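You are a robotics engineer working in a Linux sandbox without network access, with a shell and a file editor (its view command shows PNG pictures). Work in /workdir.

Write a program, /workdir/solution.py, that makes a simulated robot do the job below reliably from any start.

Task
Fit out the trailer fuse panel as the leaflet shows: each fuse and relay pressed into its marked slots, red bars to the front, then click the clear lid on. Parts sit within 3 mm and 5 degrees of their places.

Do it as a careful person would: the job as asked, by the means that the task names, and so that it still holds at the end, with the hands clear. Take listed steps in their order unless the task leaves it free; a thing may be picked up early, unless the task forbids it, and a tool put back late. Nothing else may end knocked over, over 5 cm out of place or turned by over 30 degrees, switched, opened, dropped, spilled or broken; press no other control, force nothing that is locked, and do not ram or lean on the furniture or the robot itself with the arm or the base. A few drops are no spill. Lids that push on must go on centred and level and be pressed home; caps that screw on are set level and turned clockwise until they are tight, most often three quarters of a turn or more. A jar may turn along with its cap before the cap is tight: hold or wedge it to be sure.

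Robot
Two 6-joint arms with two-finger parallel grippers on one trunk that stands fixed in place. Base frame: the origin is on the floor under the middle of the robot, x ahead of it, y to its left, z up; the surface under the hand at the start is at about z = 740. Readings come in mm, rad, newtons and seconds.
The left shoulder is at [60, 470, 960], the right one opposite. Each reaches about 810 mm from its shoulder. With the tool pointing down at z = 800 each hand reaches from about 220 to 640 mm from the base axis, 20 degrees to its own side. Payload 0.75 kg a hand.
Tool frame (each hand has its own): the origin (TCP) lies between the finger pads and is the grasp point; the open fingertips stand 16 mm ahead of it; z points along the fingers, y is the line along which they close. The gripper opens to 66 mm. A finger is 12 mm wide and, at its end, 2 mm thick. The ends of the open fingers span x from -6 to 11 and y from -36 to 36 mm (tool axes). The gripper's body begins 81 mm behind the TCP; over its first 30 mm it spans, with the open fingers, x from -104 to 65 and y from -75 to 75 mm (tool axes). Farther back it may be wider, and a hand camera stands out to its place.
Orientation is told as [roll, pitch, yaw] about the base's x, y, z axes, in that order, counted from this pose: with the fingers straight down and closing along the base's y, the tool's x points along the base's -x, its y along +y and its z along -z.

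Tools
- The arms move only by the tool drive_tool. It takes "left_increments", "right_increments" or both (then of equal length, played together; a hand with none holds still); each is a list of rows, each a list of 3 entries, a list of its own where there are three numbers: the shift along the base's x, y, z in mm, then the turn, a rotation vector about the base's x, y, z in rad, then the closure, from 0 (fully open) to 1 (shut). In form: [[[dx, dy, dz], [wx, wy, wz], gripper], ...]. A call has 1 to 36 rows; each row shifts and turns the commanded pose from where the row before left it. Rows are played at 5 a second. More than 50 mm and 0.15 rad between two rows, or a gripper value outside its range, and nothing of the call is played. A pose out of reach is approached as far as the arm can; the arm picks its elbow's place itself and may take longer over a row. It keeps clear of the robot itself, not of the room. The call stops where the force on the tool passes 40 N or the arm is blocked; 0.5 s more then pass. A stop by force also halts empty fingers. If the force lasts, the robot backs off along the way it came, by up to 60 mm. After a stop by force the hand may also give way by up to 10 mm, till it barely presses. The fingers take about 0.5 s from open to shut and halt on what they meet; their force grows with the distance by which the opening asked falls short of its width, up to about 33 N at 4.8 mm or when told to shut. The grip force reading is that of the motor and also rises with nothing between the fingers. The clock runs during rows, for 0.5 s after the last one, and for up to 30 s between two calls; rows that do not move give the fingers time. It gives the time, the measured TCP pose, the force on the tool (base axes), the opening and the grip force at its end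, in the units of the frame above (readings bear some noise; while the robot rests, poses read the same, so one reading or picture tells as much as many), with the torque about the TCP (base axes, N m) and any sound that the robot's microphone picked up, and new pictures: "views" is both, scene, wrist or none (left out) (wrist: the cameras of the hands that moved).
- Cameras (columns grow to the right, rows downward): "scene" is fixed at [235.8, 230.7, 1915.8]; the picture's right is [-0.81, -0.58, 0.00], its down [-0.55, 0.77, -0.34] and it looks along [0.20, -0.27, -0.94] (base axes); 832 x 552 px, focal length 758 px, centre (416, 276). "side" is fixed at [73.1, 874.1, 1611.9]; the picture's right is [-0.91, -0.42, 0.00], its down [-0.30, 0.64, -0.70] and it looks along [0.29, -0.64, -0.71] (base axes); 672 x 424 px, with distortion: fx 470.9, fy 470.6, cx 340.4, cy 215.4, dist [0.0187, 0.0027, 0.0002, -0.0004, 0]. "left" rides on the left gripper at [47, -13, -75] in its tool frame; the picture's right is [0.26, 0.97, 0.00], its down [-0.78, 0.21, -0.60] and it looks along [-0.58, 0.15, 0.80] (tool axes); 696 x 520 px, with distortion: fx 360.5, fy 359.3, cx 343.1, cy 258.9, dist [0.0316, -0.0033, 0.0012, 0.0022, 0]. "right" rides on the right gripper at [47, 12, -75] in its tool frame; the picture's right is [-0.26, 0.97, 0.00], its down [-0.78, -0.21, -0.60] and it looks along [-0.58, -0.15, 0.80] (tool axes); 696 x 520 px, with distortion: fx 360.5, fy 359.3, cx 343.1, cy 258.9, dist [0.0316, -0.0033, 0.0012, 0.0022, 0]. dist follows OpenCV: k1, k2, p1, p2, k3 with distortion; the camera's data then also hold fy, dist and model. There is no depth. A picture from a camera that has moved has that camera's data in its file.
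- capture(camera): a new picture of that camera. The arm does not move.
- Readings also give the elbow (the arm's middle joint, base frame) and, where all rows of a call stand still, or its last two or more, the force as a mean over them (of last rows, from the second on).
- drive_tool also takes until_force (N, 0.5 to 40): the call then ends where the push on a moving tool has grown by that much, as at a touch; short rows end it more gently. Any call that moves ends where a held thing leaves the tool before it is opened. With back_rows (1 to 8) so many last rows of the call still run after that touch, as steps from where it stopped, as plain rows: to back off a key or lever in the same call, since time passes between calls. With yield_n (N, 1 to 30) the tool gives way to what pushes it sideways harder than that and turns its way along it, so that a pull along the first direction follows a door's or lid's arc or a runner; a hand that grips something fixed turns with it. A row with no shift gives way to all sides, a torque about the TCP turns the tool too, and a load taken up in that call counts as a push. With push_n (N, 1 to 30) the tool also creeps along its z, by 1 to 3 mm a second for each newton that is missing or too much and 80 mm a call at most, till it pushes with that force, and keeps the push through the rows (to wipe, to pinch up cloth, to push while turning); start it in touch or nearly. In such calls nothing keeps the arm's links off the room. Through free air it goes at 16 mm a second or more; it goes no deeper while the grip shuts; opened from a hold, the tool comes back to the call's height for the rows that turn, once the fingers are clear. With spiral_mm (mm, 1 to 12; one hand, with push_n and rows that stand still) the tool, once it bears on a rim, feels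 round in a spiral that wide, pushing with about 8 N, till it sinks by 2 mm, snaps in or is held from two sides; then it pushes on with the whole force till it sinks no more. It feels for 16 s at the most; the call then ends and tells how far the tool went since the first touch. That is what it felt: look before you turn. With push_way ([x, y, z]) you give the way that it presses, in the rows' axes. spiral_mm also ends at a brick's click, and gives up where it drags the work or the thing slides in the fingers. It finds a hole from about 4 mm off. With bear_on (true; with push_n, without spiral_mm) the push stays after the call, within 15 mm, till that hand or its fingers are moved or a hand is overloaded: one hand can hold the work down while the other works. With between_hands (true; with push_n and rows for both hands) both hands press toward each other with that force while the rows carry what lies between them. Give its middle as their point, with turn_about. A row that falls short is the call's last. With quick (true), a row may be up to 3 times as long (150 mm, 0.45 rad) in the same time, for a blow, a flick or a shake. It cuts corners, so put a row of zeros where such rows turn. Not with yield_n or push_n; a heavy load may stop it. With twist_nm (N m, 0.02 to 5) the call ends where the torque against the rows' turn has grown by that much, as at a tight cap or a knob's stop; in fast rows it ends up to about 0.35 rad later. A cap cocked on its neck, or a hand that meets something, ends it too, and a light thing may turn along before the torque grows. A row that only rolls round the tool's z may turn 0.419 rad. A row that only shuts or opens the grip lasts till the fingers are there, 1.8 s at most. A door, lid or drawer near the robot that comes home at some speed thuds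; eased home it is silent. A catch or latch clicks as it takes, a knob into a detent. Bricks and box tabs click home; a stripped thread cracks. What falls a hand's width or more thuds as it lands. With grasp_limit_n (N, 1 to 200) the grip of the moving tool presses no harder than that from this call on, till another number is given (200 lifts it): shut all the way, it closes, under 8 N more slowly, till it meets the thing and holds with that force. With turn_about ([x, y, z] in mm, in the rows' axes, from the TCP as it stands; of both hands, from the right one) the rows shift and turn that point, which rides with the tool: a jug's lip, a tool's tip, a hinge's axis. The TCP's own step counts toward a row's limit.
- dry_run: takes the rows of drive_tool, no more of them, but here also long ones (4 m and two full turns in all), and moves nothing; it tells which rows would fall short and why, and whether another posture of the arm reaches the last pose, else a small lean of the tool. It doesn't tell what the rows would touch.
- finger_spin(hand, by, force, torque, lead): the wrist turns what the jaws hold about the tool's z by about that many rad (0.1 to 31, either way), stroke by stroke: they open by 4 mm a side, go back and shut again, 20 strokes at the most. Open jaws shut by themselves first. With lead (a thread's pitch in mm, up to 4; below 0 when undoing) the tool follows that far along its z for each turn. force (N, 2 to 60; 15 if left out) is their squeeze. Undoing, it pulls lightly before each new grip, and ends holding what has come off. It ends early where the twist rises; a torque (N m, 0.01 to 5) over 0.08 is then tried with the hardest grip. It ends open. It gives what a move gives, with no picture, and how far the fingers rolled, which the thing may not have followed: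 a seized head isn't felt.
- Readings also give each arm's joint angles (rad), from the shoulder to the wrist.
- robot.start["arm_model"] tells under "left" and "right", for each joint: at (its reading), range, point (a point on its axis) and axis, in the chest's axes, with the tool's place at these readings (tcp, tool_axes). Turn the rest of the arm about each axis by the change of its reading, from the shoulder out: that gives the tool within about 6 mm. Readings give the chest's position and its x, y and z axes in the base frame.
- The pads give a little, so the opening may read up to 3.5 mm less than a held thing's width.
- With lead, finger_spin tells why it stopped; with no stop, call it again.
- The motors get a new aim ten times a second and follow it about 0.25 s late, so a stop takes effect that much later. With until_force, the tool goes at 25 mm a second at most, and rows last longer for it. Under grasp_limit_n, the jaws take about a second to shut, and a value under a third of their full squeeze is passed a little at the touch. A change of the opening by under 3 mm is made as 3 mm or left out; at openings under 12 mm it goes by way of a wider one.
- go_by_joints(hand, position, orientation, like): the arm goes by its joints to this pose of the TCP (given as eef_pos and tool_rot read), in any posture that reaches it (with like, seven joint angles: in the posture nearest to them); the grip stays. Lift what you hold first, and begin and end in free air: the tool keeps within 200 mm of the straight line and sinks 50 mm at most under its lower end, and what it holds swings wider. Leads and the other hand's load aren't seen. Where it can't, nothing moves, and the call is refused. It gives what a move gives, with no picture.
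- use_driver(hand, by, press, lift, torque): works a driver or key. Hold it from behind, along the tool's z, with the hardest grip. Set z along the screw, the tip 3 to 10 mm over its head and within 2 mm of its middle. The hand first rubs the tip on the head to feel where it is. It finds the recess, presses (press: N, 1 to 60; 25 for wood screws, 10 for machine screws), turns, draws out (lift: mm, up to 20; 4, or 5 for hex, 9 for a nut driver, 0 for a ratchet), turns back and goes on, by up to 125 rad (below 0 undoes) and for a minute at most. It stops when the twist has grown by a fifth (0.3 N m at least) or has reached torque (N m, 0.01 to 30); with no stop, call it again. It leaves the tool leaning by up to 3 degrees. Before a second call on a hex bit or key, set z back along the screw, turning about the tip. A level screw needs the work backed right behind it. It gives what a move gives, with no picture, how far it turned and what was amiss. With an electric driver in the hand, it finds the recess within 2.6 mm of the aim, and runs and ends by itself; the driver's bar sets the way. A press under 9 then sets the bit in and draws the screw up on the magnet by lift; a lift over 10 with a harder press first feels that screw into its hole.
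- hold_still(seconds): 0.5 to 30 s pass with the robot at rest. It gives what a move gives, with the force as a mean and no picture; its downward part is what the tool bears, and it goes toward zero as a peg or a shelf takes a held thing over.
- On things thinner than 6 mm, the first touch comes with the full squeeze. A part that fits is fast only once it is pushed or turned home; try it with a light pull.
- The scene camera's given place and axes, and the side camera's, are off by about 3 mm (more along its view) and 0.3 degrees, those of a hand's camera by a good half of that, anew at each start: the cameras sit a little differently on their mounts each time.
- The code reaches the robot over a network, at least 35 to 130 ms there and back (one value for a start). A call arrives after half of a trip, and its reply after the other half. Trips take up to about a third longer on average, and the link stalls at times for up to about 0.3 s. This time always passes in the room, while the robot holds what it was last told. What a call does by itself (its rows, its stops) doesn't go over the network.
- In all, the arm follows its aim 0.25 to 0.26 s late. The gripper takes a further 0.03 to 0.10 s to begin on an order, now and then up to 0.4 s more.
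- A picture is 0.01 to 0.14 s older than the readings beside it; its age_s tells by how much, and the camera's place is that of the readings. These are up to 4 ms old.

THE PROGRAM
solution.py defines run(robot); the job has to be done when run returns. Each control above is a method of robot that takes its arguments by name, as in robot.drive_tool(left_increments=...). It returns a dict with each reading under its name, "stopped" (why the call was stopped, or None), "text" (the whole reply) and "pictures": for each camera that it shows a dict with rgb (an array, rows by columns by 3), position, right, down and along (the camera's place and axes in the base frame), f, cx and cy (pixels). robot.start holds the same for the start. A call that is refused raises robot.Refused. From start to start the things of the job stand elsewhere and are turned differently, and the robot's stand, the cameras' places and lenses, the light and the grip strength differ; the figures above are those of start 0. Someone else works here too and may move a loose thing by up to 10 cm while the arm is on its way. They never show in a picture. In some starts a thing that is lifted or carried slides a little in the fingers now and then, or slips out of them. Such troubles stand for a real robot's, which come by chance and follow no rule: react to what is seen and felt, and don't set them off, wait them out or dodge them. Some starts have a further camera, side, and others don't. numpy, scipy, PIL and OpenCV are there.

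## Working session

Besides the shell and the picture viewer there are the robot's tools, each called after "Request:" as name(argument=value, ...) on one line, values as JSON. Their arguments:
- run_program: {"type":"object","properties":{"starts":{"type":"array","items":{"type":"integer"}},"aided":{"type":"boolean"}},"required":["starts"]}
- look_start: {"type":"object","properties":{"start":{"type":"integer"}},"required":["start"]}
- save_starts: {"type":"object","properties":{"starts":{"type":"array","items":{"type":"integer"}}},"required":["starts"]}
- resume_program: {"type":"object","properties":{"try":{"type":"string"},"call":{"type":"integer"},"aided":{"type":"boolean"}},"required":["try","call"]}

Start 0 reads:
t: 0.0
left_eef_pos: [334.9, 707.4, 1063.7]
left_tool_rot: [-0.017, 0.021, 0.001]
left_ft_force: [0.2, 0.8, 0.1]
left_torque: [-0.05, -0.03, 0.0]
left_width: 66.0
left_gripper_force: 0.0
left_joint angles: [-0.712, 0.031, 0.0, 1.522, -0.002, 1.616, -0.71]
left_elbow: [112.3, 515.1, 1257.9]
right_eef_pos: [363.5, -205.2, 1016.6]
right_tool_rot: [-0.016, 0.016, 0.006]
right_ft_force: [-0.1, 0.6, -0.3]
right_torque: [0.01, 0.03, 0.0]
right_width: 66.0
right_gripper_force: 0.1
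right_joint angles: [0.717, 0.168, 0.0, 1.501, 0.0, 1.494, 0.712]
right_elbow: [142.0, -398.1, 1245.8]
chest position: [-0.1, 0.1, 960.1]
chest axes: [[1.0, 0.0, 0.0], [0.0, 1.0, 0.0], [0.0, 0.0, 1.0]]
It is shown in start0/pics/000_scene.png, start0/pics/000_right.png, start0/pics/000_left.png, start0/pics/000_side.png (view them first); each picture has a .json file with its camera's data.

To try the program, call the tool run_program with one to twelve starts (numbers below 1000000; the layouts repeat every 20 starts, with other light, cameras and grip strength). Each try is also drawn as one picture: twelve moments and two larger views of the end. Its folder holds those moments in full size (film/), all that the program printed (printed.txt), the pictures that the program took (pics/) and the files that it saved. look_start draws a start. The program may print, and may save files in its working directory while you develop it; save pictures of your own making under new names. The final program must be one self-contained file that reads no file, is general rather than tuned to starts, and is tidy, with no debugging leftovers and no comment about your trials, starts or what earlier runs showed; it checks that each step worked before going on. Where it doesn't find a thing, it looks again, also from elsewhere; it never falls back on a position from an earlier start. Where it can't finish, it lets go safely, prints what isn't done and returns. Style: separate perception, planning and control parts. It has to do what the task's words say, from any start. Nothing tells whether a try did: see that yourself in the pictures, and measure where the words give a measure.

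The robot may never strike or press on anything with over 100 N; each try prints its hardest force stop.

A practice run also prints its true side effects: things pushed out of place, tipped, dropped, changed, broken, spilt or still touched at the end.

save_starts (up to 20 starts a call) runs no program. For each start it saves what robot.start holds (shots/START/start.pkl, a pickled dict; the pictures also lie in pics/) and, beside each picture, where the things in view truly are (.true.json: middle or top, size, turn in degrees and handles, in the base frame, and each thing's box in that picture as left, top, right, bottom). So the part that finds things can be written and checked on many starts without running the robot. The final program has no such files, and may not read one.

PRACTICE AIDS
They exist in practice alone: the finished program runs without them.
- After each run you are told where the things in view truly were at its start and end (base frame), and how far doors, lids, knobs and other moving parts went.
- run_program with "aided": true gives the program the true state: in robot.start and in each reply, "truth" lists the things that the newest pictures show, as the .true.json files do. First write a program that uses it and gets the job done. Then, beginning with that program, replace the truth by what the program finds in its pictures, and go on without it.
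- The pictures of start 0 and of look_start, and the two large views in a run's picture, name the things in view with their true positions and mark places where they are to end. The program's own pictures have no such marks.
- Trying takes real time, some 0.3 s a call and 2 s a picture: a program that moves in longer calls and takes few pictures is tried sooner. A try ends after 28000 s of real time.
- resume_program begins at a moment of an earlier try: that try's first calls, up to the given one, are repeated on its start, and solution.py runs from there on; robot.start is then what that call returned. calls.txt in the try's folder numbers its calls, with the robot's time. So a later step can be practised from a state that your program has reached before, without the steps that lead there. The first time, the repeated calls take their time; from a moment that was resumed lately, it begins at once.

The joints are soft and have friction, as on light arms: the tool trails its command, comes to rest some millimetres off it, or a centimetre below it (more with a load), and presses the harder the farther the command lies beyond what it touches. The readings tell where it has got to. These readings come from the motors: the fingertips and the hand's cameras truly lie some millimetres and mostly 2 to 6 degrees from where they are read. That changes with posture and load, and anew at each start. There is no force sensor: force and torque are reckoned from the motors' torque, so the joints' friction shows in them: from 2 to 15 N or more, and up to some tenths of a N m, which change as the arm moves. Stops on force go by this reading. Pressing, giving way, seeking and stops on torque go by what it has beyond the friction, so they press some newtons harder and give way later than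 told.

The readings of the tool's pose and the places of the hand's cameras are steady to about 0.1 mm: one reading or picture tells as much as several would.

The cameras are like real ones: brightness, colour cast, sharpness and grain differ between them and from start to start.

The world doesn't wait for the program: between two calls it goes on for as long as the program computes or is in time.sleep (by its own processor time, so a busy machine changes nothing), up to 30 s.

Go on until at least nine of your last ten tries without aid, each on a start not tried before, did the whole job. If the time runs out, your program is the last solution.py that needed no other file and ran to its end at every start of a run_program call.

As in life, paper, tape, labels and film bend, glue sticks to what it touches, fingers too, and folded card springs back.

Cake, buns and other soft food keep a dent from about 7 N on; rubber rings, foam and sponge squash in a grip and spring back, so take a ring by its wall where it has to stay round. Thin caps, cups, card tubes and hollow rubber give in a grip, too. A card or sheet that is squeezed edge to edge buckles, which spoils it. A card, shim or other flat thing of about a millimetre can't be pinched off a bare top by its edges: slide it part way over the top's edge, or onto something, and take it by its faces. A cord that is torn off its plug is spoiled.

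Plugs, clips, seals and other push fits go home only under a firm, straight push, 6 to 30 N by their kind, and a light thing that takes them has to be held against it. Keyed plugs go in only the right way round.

```bash
cd /workdir; ls -laR . | head -50; for f in start0/pics/*.json; do echo $f; cat $f; echo; done; nproc; free -g; python3 -c "import cv2, numpy, scipy; print(cv2.__version__, numpy.__version__, scipy.__version__)"; pip list 2>/dev/null
```

```text
.:
total 16
drwxr-xr-x  4 agent agent 4096 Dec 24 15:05 .
drwxr-xr-x 22 root  root  4096 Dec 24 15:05 ..
drwxr-xr-x  2 agent agent 4096 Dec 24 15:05 pics
drwxr-xr-x  3 agent agent 4096 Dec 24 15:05 start0

./pics:
total 8
drwxr-xr-x 2 agent agent 4096 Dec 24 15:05 .
drwxr-xr-x 4 agent agent 4096 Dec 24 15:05 ..

./start0:
total 12
drwxr-xr-x 3 agent agent 4096 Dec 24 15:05 .
drwxr-xr-x 4 agent agent 4096 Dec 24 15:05 ..
drwxr-xr-x 2 agent agent 4096 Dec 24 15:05 pics

./start0/pics:
total 2024
drwxr-xr-x 2 agent agent   4096 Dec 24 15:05 .
drwxr-xr-x 3 agent agent   4096 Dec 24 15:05 ..
-rw-r--r-- 1 agent agent    275 Jan  1  1970 000_left.json
-rw-r--r-- 1 agent agent 445347 Jan  1  1970 000_left.png
-rw-r--r-- 1 agent agent    276 Jan  1  1970 000_right.json
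-rw-r--r-- 1 agent agent 423608 Jan  1  1970 000_right.png
-rw-r--r-- 1 agent agent    196 Jan  1  1970 000_scene.json
-rw-r--r-- 1 agent agent 701732 Jan  1  1970 000_scene.png
-rw-r--r-- 1 agent agent    274 Jan  1  1970 000_side.json
-rw-r--r-- 1 agent agent 470880 Jan  1  1970 000_side.png
start0/pics/000_left.json
{"position": [289.5, 696.8, 1140.2], "right": [-0.2595, 0.9657, -0.0126], "down": [0.7875, 0.2192, 0.5759], "along": [0.5589, 0.1395, -0.8174], "f": 360.5, "cx": 343.1, "cy": 258.9, "fy": 359.3, "dist": [0.0316, -0.0033, 0.0012, 0.0022, 0], "model": "radial", "age_s": 0.038}
start0/pics/000_right.json
{"position": [317.5, -191.2, 1092.2], "right": [0.2511, 0.9678, -0.0198], "down": [0.7858, -0.1918, 0.588], "along": [0.5652, -0.1632, -0.8086], "f": 360.5, "cx": 343.1, "cy": 258.9, "fy": 359.3, "dist": [0.0316, -0.0033, 0.0012, 0.0022, 0], "model": "radial", "age_s": 0.023}
start0/pics/000_scene.json
{"position": [235.8, 230.7, 1915.8], "right": [-0.815, -0.5795, 0.0], "down": [-0.5457, 0.7674, -0.3368], "along": [0.1952, -0.2745, -0.9416], "f": 758.3, "cx": 416.0, "cy": 276.0, "age_s": 0.119}
start0/pics/000_side.json
{"position": [73.1, 874.1, 1611.9], "right": [-0.9082, -0.4185, 0.0], "down": [-0.2971, 0.6448, -0.7043], "along": [0.2947, -0.6397, -0.7099], "f": 470.9, "cx": 340.4, "cy": 215.4, "fy": 470.6, "dist": [0.0187, 0.0027, 0.0002, -0.0004, 0], "model": "radial", "age_s": 0.095}
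2
               total        used        free      shared  buff/cache   available
Mem:               3           0           3           0           0           3
Swap:              0           0           0
4.12.0 2.3.5 1.16.1
```

View /workdir/start0/pics/000_scene.png

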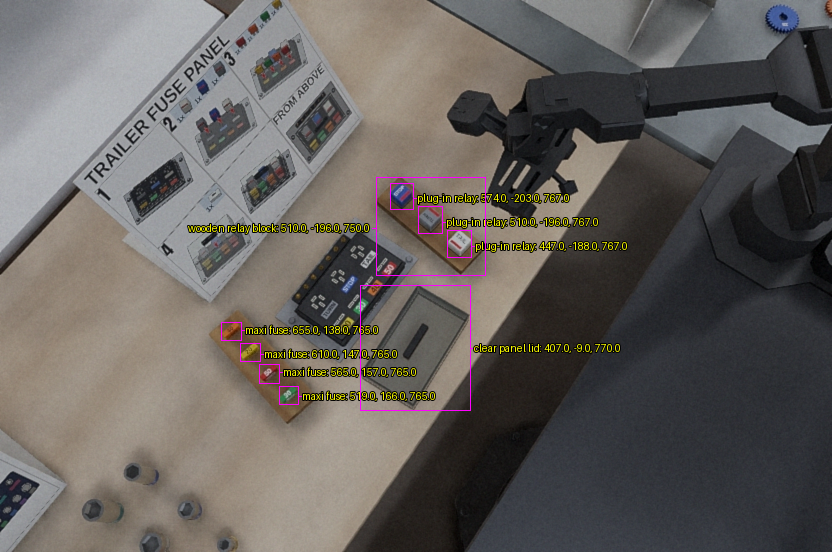

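View /workdir/start0/pics/000_right.png

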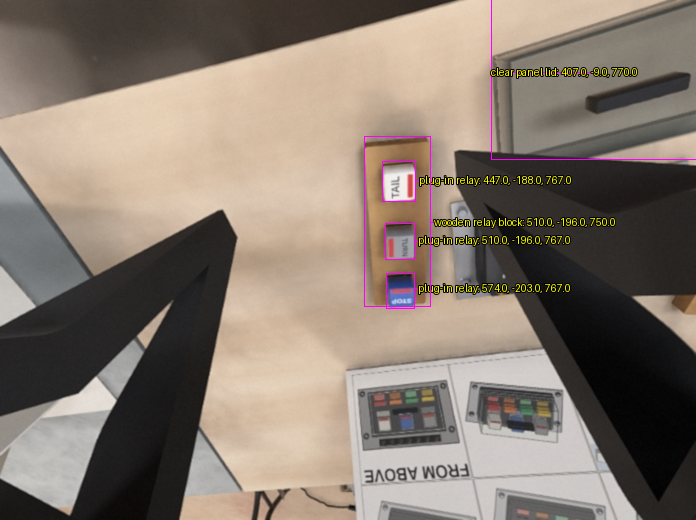

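View /workdir/start0/pics/000_left.png

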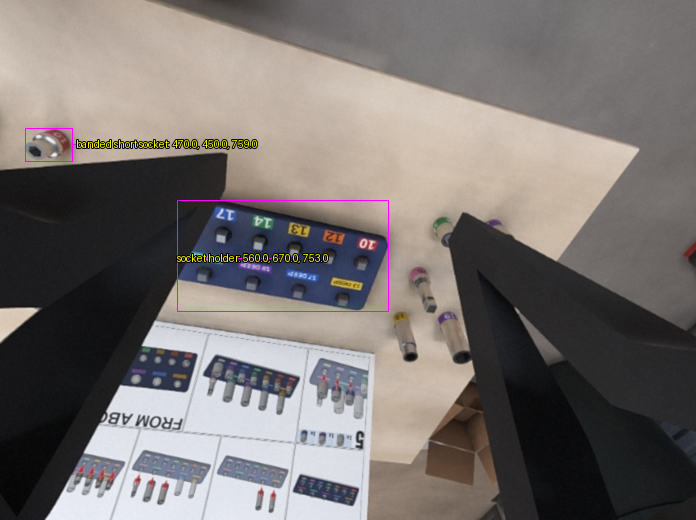

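View /workdir/start0/pics/000_side.png

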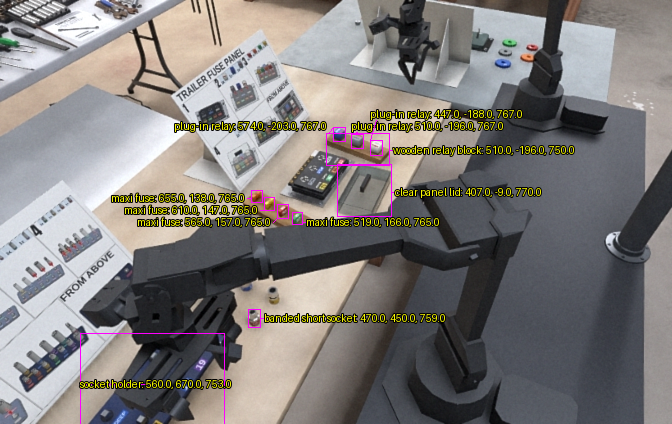

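Request:
save_starts(starts=[0,1,2,3,4,5,6,7,8,9,10,11,12,13,14,15,16,17,18,19])

```text
shots/0: start.pkl, pics/000_scene.true.json, pics/000_right.true.json, pics/000_left.true.json, pics/000_side.true.json
shots/1: start.pkl, pics/000_scene.true.json, pics/000_right.true.json, pics/000_left.true.json, pics/000_side.true.json
shots/2: start.pkl, pics/000_scene.true.json, pics/000_right.true.json, pics/000_left.true.json, pics/000_side.true.json
shots/3: start.pkl, pics/000_scene.true.json, pics/000_right.true.json, pics/000_left.true.json, pics/000_side.true.json
shots/4: start.pkl, pics/000_scene.true.json, pics/000_right.true.json, pics/000_left.true.json, pics/000_side.true.json
shots/5: start.pkl, pics/000_scene.true.json, pics/000_right.true.json, pics/000_left.true.json, pics/000_side.true.json
shots/6: start.pkl, pics/000_scene.true.json, pics/000_right.true.json, pics/000_left.true.json, pics/000_side.true.json
shots/7: start.pkl, pics/000_scene.true.json, pics/000_right.true.json, pics/000_left.true.json, pics/000_side.true.json
shots/8: start.pkl, pics/000_scene.true.json, pics/000_right.true.json, pics/000_left.true.json, pics/000_side.true.json
shots/9: start.pkl, pics/000_scene.true.json, pics/000_right.true.json, pics/000_left.true.json, pics/000_side.true.json
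shots/10: start.pkl, pics/000_scene.true.json, pics/000_right.true.json, pics/000_left.true.json, pics/000_side.true.json
shots/11: start.pkl, pics/000_scene.true.json, pics/000_right.true.json, pics/000_left.true.json, pics/000_side.true.json
shots/12: start.pkl, pics/000_scene.true.json, pics/000_right.true.json, pics/000_left.true.json, pics/000_side.true.json
shots/13: start.pkl, pics/000_scene.true.json, pics/000_right.true.json, pics/000_left.true.json, pics/000_side.true.json
shots/14: start.pkl, pics/000_scene.true.json, pics/000_right.true.json, pics/000_left.true.json, pics/000_side.true.json
shots/15: start.pkl, pics/000_scene.true.json, pics/000_right.true.json, pics/000_left.true.json, pics/000_side.true.json
shots/16: start.pkl, pics/000_scene.true.json, pics/000_right.true.json, pics/000_left.true.json, pics/000_side.true.json
shots/17: start.pkl, pics/000_scene.true.json, pics/000_right.true.json, pics/000_left.true.json, pics/000_side.true.json
shots/18: start.pkl, pics/000_scene.true.json, pics/000_right.true.json, pics/000_left.true.json, pics/000_side.true.json
shots/19: start.pkl, pics/000_scene.true.json, pics/000_right.true.json, pics/000_left.true.json, pics/000_side.true.json
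```

```bash
cd /workdir; ls -la shots/0 shots/0/pics; for c in scene right left side; do cat shots/0/pics/000_$c.true.json; echo; done; python3 -c "
import pickle
d=pickle.load(open('shots/0/start.pkl','rb'))
for k,v in d.items():
    if k=='pictures':
        for c,p in v.items(): print(c,{a:(b.shape if a=='rgb' else b) for a,b in p.items()})
    else: print(k,repr(v))
"
```

```text
shots/0:
total 4320
drwxr-xr-x  3 agent agent    4096 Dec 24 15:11 .
drwxr-xr-x 22 agent agent    4096 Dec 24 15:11 ..
drwxr-xr-x  2 agent agent    4096 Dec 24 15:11 pics
-rw-r--r--  1 agent agent 4409411 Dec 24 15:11 start.pkl

shots/0/pics:
total 2084
drwxr-xr-x 2 agent agent   4096 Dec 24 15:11 .
drwxr-xr-x 3 agent agent   4096 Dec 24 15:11 ..
-rw-r--r-- 1 agent agent    275 Jan  1  1970 000_left.json
-rw-r--r-- 1 agent agent 466276 Jan  1  1970 000_left.png
-rw-r--r-- 1 agent agent   1660 Jan  1  1970 000_left.true.json
-rw-r--r-- 1 agent agent    276 Jan  1  1970 000_right.json
-rw-r--r-- 1 agent agent 431976 Jan  1  1970 000_right.png
-rw-r--r-- 1 agent agent   1748 Jan  1  1970 000_right.true.json
-rw-r--r-- 1 agent agent    196 Jan  1  1970 000_scene.json
-rw-r--r-- 1 agent agent 723422 Jan  1  1970 000_scene.png
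-rw-r--r-- 1 agent agent   1865 Jan  1  1970 000_scene.true.json
-rw-r--r-- 1 agent agent    274 Jan  1  1970 000_side.json
-rw-r--r-- 1 agent agent 466151 Jan  1  1970 000_side.png
-rw-r--r-- 1 agent agent   1922 Jan  1  1970 000_side.true.json
{"time_s": 0.0, "things": [{"name": "plug-in relay", "centre": [510.0, -196.0, 767.0], "size": [28.0, 28.0, 37.0], "yaw": -7.0, "tilt": 0, "foot_top_z": [749.0, 786.0], "box": [418, 206, 442, 233]}, {"name": "plug-in relay", "centre": [574.0, -203.0, 767.0], "size": [28.0, 28.0, 37.0], "yaw": -97.0, "tilt": 0, "foot_top_z": [749.0, 786.0], "box": [390, 183, 413, 209]}, {"name": "plug-in relay", "centre": [447.0, -188.0, 767.0], "size": [28.0, 28.0, 37.0], "yaw": 173.0, "tilt": 0, "foot_top_z": [749.0, 786.0], "box": [447, 230, 471, 257]}, {"name": "maxi fuse", "centre": [610.0, 147.0, 765.0], "size": [29.0, 9.0, 34.0], "yaw": -101.0, "tilt": 0, "foot_top_z": [747.0, 782.0], "box": [240, 343, 260, 361]}, {"name": "maxi fuse", "centre": [519.0, 166.0, 765.0], "size": [29.0, 9.0, 34.0], "yaw": -101.0, "tilt": 0, "foot_top_z": [747.0, 782.0], "box": [279, 386, 298, 404]}, {"name": "maxi fuse", "centre": [655.0, 138.0, 765.0], "size": [29.0, 9.0, 34.0], "yaw": -101.0, "tilt": 0, "foot_top_z": [747.0, 782.0], "box": [221, 322, 241, 340]}, {"name": "maxi fuse", "centre": [565.0, 157.0, 765.0], "size": [29.0, 9.0, 34.0], "yaw": -101.0, "tilt": 0, "foot_top_z": [747.0, 782.0], "box": [259, 364, 279, 383]}, {"name": "clear panel lid", "centre": [407.0, -9.0, 770.0], "size": [168.0, 96.0, 60.0], "yaw": -86.0, "tilt": 0, "foot_top_z": [740.0, 800.0], "box": [360, 285, 470, 410]}, {"name": "wooden relay block", "centre": [510.0, -196.0, 750.0], "size": [60.0, 190.0, 20.0], "yaw": -97.0, "tilt": 0, "foot_top_z": [740.0, 760.0], "box": [376, 177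, 485, 275]}, {"name": "socket holder", "centre": [560.0, 670.0, 753.0], "size": [320.0, 124.0, 27.0], "yaw": -90.0, "tilt": 0, "foot_top_z": [740.0, 767.0]}, {"name": "banded short socket", "centre": [470.0, 450.0, 759.0], "size": [23.0, 23.0, 38.0], "yaw": -135.0, "tilt": 0, "foot_top_z": [740.0, 778.0]}]}
{"time_s": 0.0, "things": [{"name": "plug-in relay", "centre": [510.0, -196.0, 767.0], "size": [28.0, 28.0, 37.0], "yaw": -7.0, "tilt": 0, "foot_top_z": [749.0, 786.0], "box": [385, 223, 414, 259]}, {"name": "plug-in relay", "centre": [574.0, -203.0, 767.0], "size": [28.0, 28.0, 37.0], "yaw": -97.0, "tilt": 0, "foot_top_z": [749.0, 786.0], "box": [386, 273, 414, 308]}, {"name": "plug-in relay", "centre": [447.0, -188.0, 767.0], "size": [28.0, 28.0, 37.0], "yaw": 173.0, "tilt": 0, "foot_top_z": [749.0, 786.0], "box": [382, 161, 415, 201]}, {"name": "maxi fuse", "centre": [610.0, 147.0, 765.0], "size": [29.0, 9.0, 34.0], "yaw": -101.0, "tilt": 0, "foot_top_z": [747.0, 782.0]}, {"name": "maxi fuse", "centre": [519.0, 166.0, 765.0], "size": [29.0, 9.0, 34.0], "yaw": -101.0, "tilt": 0, "foot_top_z": [747.0, 782.0]}, {"name": "maxi fuse", "centre": [655.0, 138.0, 765.0], "size": [29.0, 9.0, 34.0], "yaw": -101.0, "tilt": 0, "foot_top_z": [747.0, 782.0]}, {"name": "maxi fuse", "centre": [565.0, 157.0, 765.0], "size": [29.0, 9.0, 34.0], "yaw": -101.0, "tilt": 0, "foot_top_z": [747.0, 782.0]}, {"name": "clear panel lid", "centre": [407.0, -9.0, 770.0], "size": [168.0, 96.0, 60.0], "yaw": -86.0, "tilt": 0, "foot_top_z": [740.0, 800.0], "box": [491, -9, 707, 159]}, {"name": "wooden relay block", "centre": [510.0, -196.0, 750.0], "size": [60.0, 190.0, 20.0], "yaw": -97.0, "tilt": 0, "foot_top_z": [740.0, 760.0], "box": [364, 136, 430, 306]}, {"name": "socket holder", "centre": [560.0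, 670.0, 753.0], "size": [320.0, 124.0, 27.0], "yaw": -90.0, "tilt": 0, "foot_top_z": [740.0, 767.0]}, {"name": "banded short socket", "centre": [470.0, 450.0, 759.0], "size": [23.0, 23.0, 38.0], "yaw": -135.0, "tilt": 0, "foot_top_z": [740.0, 778.0]}]}
{"time_s": 0.0, "things": [{"name": "plug-in relay", "centre": [510.0, -196.0, 767.0], "size": [28.0, 28.0, 37.0], "yaw": -7.0, "tilt": 0, "foot_top_z": [749.0, 786.0]}, {"name": "plug-in relay", "centre": [574.0, -203.0, 767.0], "size": [28.0, 28.0, 37.0], "yaw": -97.0, "tilt": 0, "foot_top_z": [749.0, 786.0]}, {"name": "plug-in relay", "centre": [447.0, -188.0, 767.0], "size": [28.0, 28.0, 37.0], "yaw": 173.0, "tilt": 0, "foot_top_z": [749.0, 786.0]}, {"name": "maxi fuse", "centre": [610.0, 147.0, 765.0], "size": [29.0, 9.0, 34.0], "yaw": -101.0, "tilt": 0, "foot_top_z": [747.0, 782.0]}, {"name": "maxi fuse", "centre": [519.0, 166.0, 765.0], "size": [29.0, 9.0, 34.0], "yaw": -101.0, "tilt": 0, "foot_top_z": [747.0, 782.0]}, {"name": "maxi fuse", "centre": [655.0, 138.0, 765.0], "size": [29.0, 9.0, 34.0], "yaw": -101.0, "tilt": 0, "foot_top_z": [747.0, 782.0]}, {"name": "maxi fuse", "centre": [565.0, 157.0, 765.0], "size": [29.0, 9.0, 34.0], "yaw": -101.0, "tilt": 0, "foot_top_z": [747.0, 782.0]}, {"name": "clear panel lid", "centre": [407.0, -9.0, 770.0], "size": [168.0, 96.0, 60.0], "yaw": -86.0, "tilt": 0, "foot_top_z": [740.0, 800.0]}, {"name": "wooden relay block", "centre": [510.0, -196.0, 750.0], "size": [60.0, 190.0, 20.0], "yaw": -97.0, "tilt": 0, "foot_top_z": [740.0, 760.0]}, {"name": "socket holder", "centre": [560.0, 670.0, 753.0], "size": [320.0, 124.0, 27.0], "yaw": -90.0, "tilt": 0, "foot_top_z": [740.0, 767.0], "box": [177, 200, 388, 311]}, {"name": "banded short socket", "centre": [470.0, 450.0, 759.0],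 "size": [23.0, 23.0, 38.0], "yaw": -135.0, "tilt": 0, "foot_top_z": [740.0, 778.0], "box": [25, 128, 72, 161]}]}
{"time_s": 0.0, "things": [{"name": "plug-in relay", "centre": [510.0, -196.0, 767.0], "size": [28.0, 28.0, 37.0], "yaw": -7.0, "tilt": 0, "foot_top_z": [749.0, 786.0], "box": [351, 134, 363, 148]}, {"name": "plug-in relay", "centre": [574.0, -203.0, 767.0], "size": [28.0, 28.0, 37.0], "yaw": -97.0, "tilt": 0, "foot_top_z": [749.0, 786.0], "box": [333, 127, 345, 141]}, {"name": "plug-in relay", "centre": [447.0, -188.0, 767.0], "size": [28.0, 28.0, 37.0], "yaw": 173.0, "tilt": 0, "foot_top_z": [749.0, 786.0], "box": [370, 140, 382, 155]}, {"name": "maxi fuse", "centre": [610.0, 147.0, 765.0], "size": [29.0, 9.0, 34.0], "yaw": -101.0, "tilt": 0, "foot_top_z": [747.0, 782.0], "box": [264, 197, 274, 210]}, {"name": "maxi fuse", "centre": [519.0, 166.0, 765.0], "size": [29.0, 9.0, 34.0], "yaw": -101.0, "tilt": 0, "foot_top_z": [747.0, 782.0], "box": [292, 212, 302, 224]}, {"name": "maxi fuse", "centre": [655.0, 138.0, 765.0], "size": [29.0, 9.0, 34.0], "yaw": -101.0, "tilt": 0, "foot_top_z": [747.0, 782.0], "box": [251, 190, 262, 202]}, {"name": "maxi fuse", "centre": [565.0, 157.0, 765.0], "size": [29.0, 9.0, 34.0], "yaw": -101.0, "tilt": 0, "foot_top_z": [747.0, 782.0], "box": [277, 204, 288, 218]}, {"name": "clear panel lid", "centre": [407.0, -9.0, 770.0], "size": [168.0, 96.0, 60.0], "yaw": -86.0, "tilt": 0, "foot_top_z": [740.0, 800.0], "box": [337, 164, 391, 216]}, {"name": "wooden relay block", "centre": [510.0, -196.0, 750.0], "size": [60.0, 190.0, 20.0], "yaw": -97.0, "tilt": 0, "foot_top_z": [740.0, 760.0], "box": [326, 133, 389, 165]}, {"name": "socket holder", "centre": [560.0, 670.0, 753.0], "size": [320.0, 124.0, 27.0], "yaw": -90.0, "tilt": 0, "foot_top_z":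 [740.0, 767.0], "box": [80, 333, 224, 433]}, {"name": "banded short socket", "centre": [470.0, 450.0, 759.0], "size": [23.0, 23.0, 38.0], "yaw": -135.0, "tilt": 0, "foot_top_z": [740.0, 778.0], "box": [248, 309, 260, 327]}]}
stopped None
text 't: 0.0\nleft_eef_pos: [334.9, 707.4, 1063.7]\nleft_tool_rot: [-0.017, 0.021, 0.001]\nleft_ft_force: [0.2, 0.8, 0.1]\nleft_torque: [-0.05, -0.03, 0.0]\nleft_width: 66.0\nleft_gripper_force: 0.0\nleft_joint angles: [-0.712, 0.031, 0.0, 1.522, -0.002, 1.616, -0.71]\nleft_elbow: [112.3, 515.1, 1257.9]\nright_eef_pos: [363.5, -205.2, 1016.6]\nright_tool_rot: [-0.016, 0.016, 0.006]\nright_ft_force: [-0.1, 0.6, -0.3]\nright_torque: [0.01, 0.03, 0.0]\nright_width: 66.0\nright_gripper_force: 0.1\nright_joint angles: [0.717, 0.168, 0.0, 1.501, 0.0, 1.494, 0.712]\nright_elbow: [142.0, -398.1, 1245.8]\nchest position: [-0.1, 0.1, 960.1]\nchest axes: [[1.0, 0.0, 0.0], [0.0, 1.0, 0.0], [0.0, 0.0, 1.0]]'
t 0.0
left_eef_pos [334.9, 707.4, 1063.7]
left_tool_rot [-0.017, 0.021, 0.001]
left_ft_force [0.2, 0.8, 0.1]
left_torque [-0.05, -0.03, 0.0]
left_width 66.0
left_gripper_force 0.0
left_joint angles [-0.712, 0.031, 0.0, 1.522, -0.002, 1.616, -0.71]
left_elbow [112.3, 515.1, 1257.9]
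right_eef_pos [363.5, -205.2, 1016.6]
right_tool_rot [-0.016, 0.016, 0.006]
right_ft_force [-0.1, 0.6, -0.3]
right_torque [0.01, 0.03, 0.0]
right_width 66.0
right_gripper_force 0.1
right_joint angles [0.717, 0.168, 0.0, 1.501, 0.0, 1.494, 0.712]
right_elbow [142.0, -398.1, 1245.8]
chest position [-0.1, 0.1, 960.1]
chest axes [[1.0, 0.0, 0.0], [0.0, 1.0, 0.0], [0.0, 0.0, 1.0]]
scene {'position': array([ 235.8,  230.7, 1915.8]), 'right': array([-0.815 , -0.5795,  0.    ]), 'down': array([-0.5457,  0.7674, -0.3368]), 'along': array([ 0.1952, -0.2745, -0.9416]), 'f': 758.3, 'cx': 416.0, 'cy': 276.0, 'age_s': 0.119, 'rgb': (552, 832, 3)}
right {'position': array([ 317.5, -191.2, 1092.2]), 'right': array([ 0.2511,  0.9678, -0.0198]), 'down': array([ 0.7858, -0.1918,  0.588 ]), 'along': array([ 0.5652, -0.1632, -0.8086]), 'f': 360.5, 'cx': 343.1, 'cy': 258.9, 'fy': 359.3, 'dist': array([ 0.0316, -0.0033,  0.0012,  0.0022,  0.    ]), 'model': 'radial', 'age_s': 0.023, 'rgb': (520, 696, 3)}
left {'position': array([ 289.5,  696.8, 1140.2]), 'right': array([-0.2595,  0.9657, -0.0126]), 'down': array([0.7875, 0.2192, 0.5759]), 'along': array([ 0.5589,  0.1395, -0.8174]), 'f': 360.5, 'cx': 343.1, 'cy': 258.9, 'fy': 359.3, 'dist': array([ 0.0316, -0.0033,  0.0012,  0.0022,  0.    ]), 'model': 'radial', 'age_s': 0.038, 'rgb': (520, 696, 3)}
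side {'position': array([  73.1,  874.1, 1611.9]), 'right': array([-0.9082, -0.4185,  0.    ]), 'down': array([-0.2971,  0.6448, -0.7043]), 'along': array([ 0.2947, -0.6397, -0.7099]), 'f': 470.9, 'cx': 340.4, 'cy': 215.4, 'fy': 470.6, 'dist': array([ 0.0187,  0.0027,  0.0002, -0.0004,  0.    ]), 'model': 'radial', 'age_s': 0.095, 'rgb': (424, 672, 3)}
arm_model {'left': {'at': [-0.71192, 0.03107, 0.0, 1.52193, -0.00122, 1.61687, -0.71], 'range': [[-3.05433, 3.05433], [-1.81514, 1.22173], [0.0, 0.0], [0.03491, 3.10669], [-3.05433, 3.05433], [-1.8326, 2.19911], [-3.05433, 3.05433]], 'point': [[60.0, 470.0, -48.1], [60.0, 470.0, 0.0], [60.0, 470.0, 0.0], [112.1, 515.0, 298.0], [263.5, 645.6, 301.5], [339.2, 710.9, 303.3], [336.9, 709.1, 198.6]], 'axis': [[0.0, 0.0, -1.0], [-0.6532, 0.7571, 0.0], [0.0, 0.0, 0.0], [-0.6532, 0.7571, 0.0], [-0.757, -0.6531, -0.0177], [-0.6533, 0.7571, 0.0012], [0.0222, 0.0176, 0.9996]], 'slides': [False, False, False, False, False, False, False], 'tcp': [334.9, 707.4, 103.7], 'tool_axes': [[-0.9998, -0.0025, 0.0215], [-0.0029, 0.9998, -0.0175], [-0.0214, -0.0176, -0.9996]]}, 'right': {'at': [0.7175, 0.16755, 0.0, 1.50186, -0.00052, 1.49435, 0.71227], 'range': [[-3.05433, 3.05433], [-1.81514, 1.22173], [0.0, 0.0], [0.03491, 3.10669], [-3.05433, 3.05433], [-1.8326, 2.19911], [-3.05433, 3.05433]], 'point': [[60.0, -470.0, -48.0], [60.0, -470.0, 0.0], [60.0, -470.0, 0.0], [141.9, -398.5, 285.9], [291.9, -267.6, 266.2], [366.9, -202.2, 256.3], [365.2, -203.8, 151.6]], 'axis': [[0.0, 0.0, 1.0], [-0.6575, 0.7534, 0.0], [0.0, 0.0, 0.0], [-0.6575, 0.7534, 0.0], [0.7498, 0.6543, -0.0984], [-0.6576, 0.7534, -0.0005], [-0.0164, -0.015, -0.9998]], 'slides': [False, False, False, False, False, False, False], 'tcp': [363.7, -205.2, 56.6], 'tool_axes': [[-0.9999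, -0.0044, 0.0157], [-0.0047, 0.9999, -0.0149], [-0.0156, -0.015, -0.9998]]}}
```

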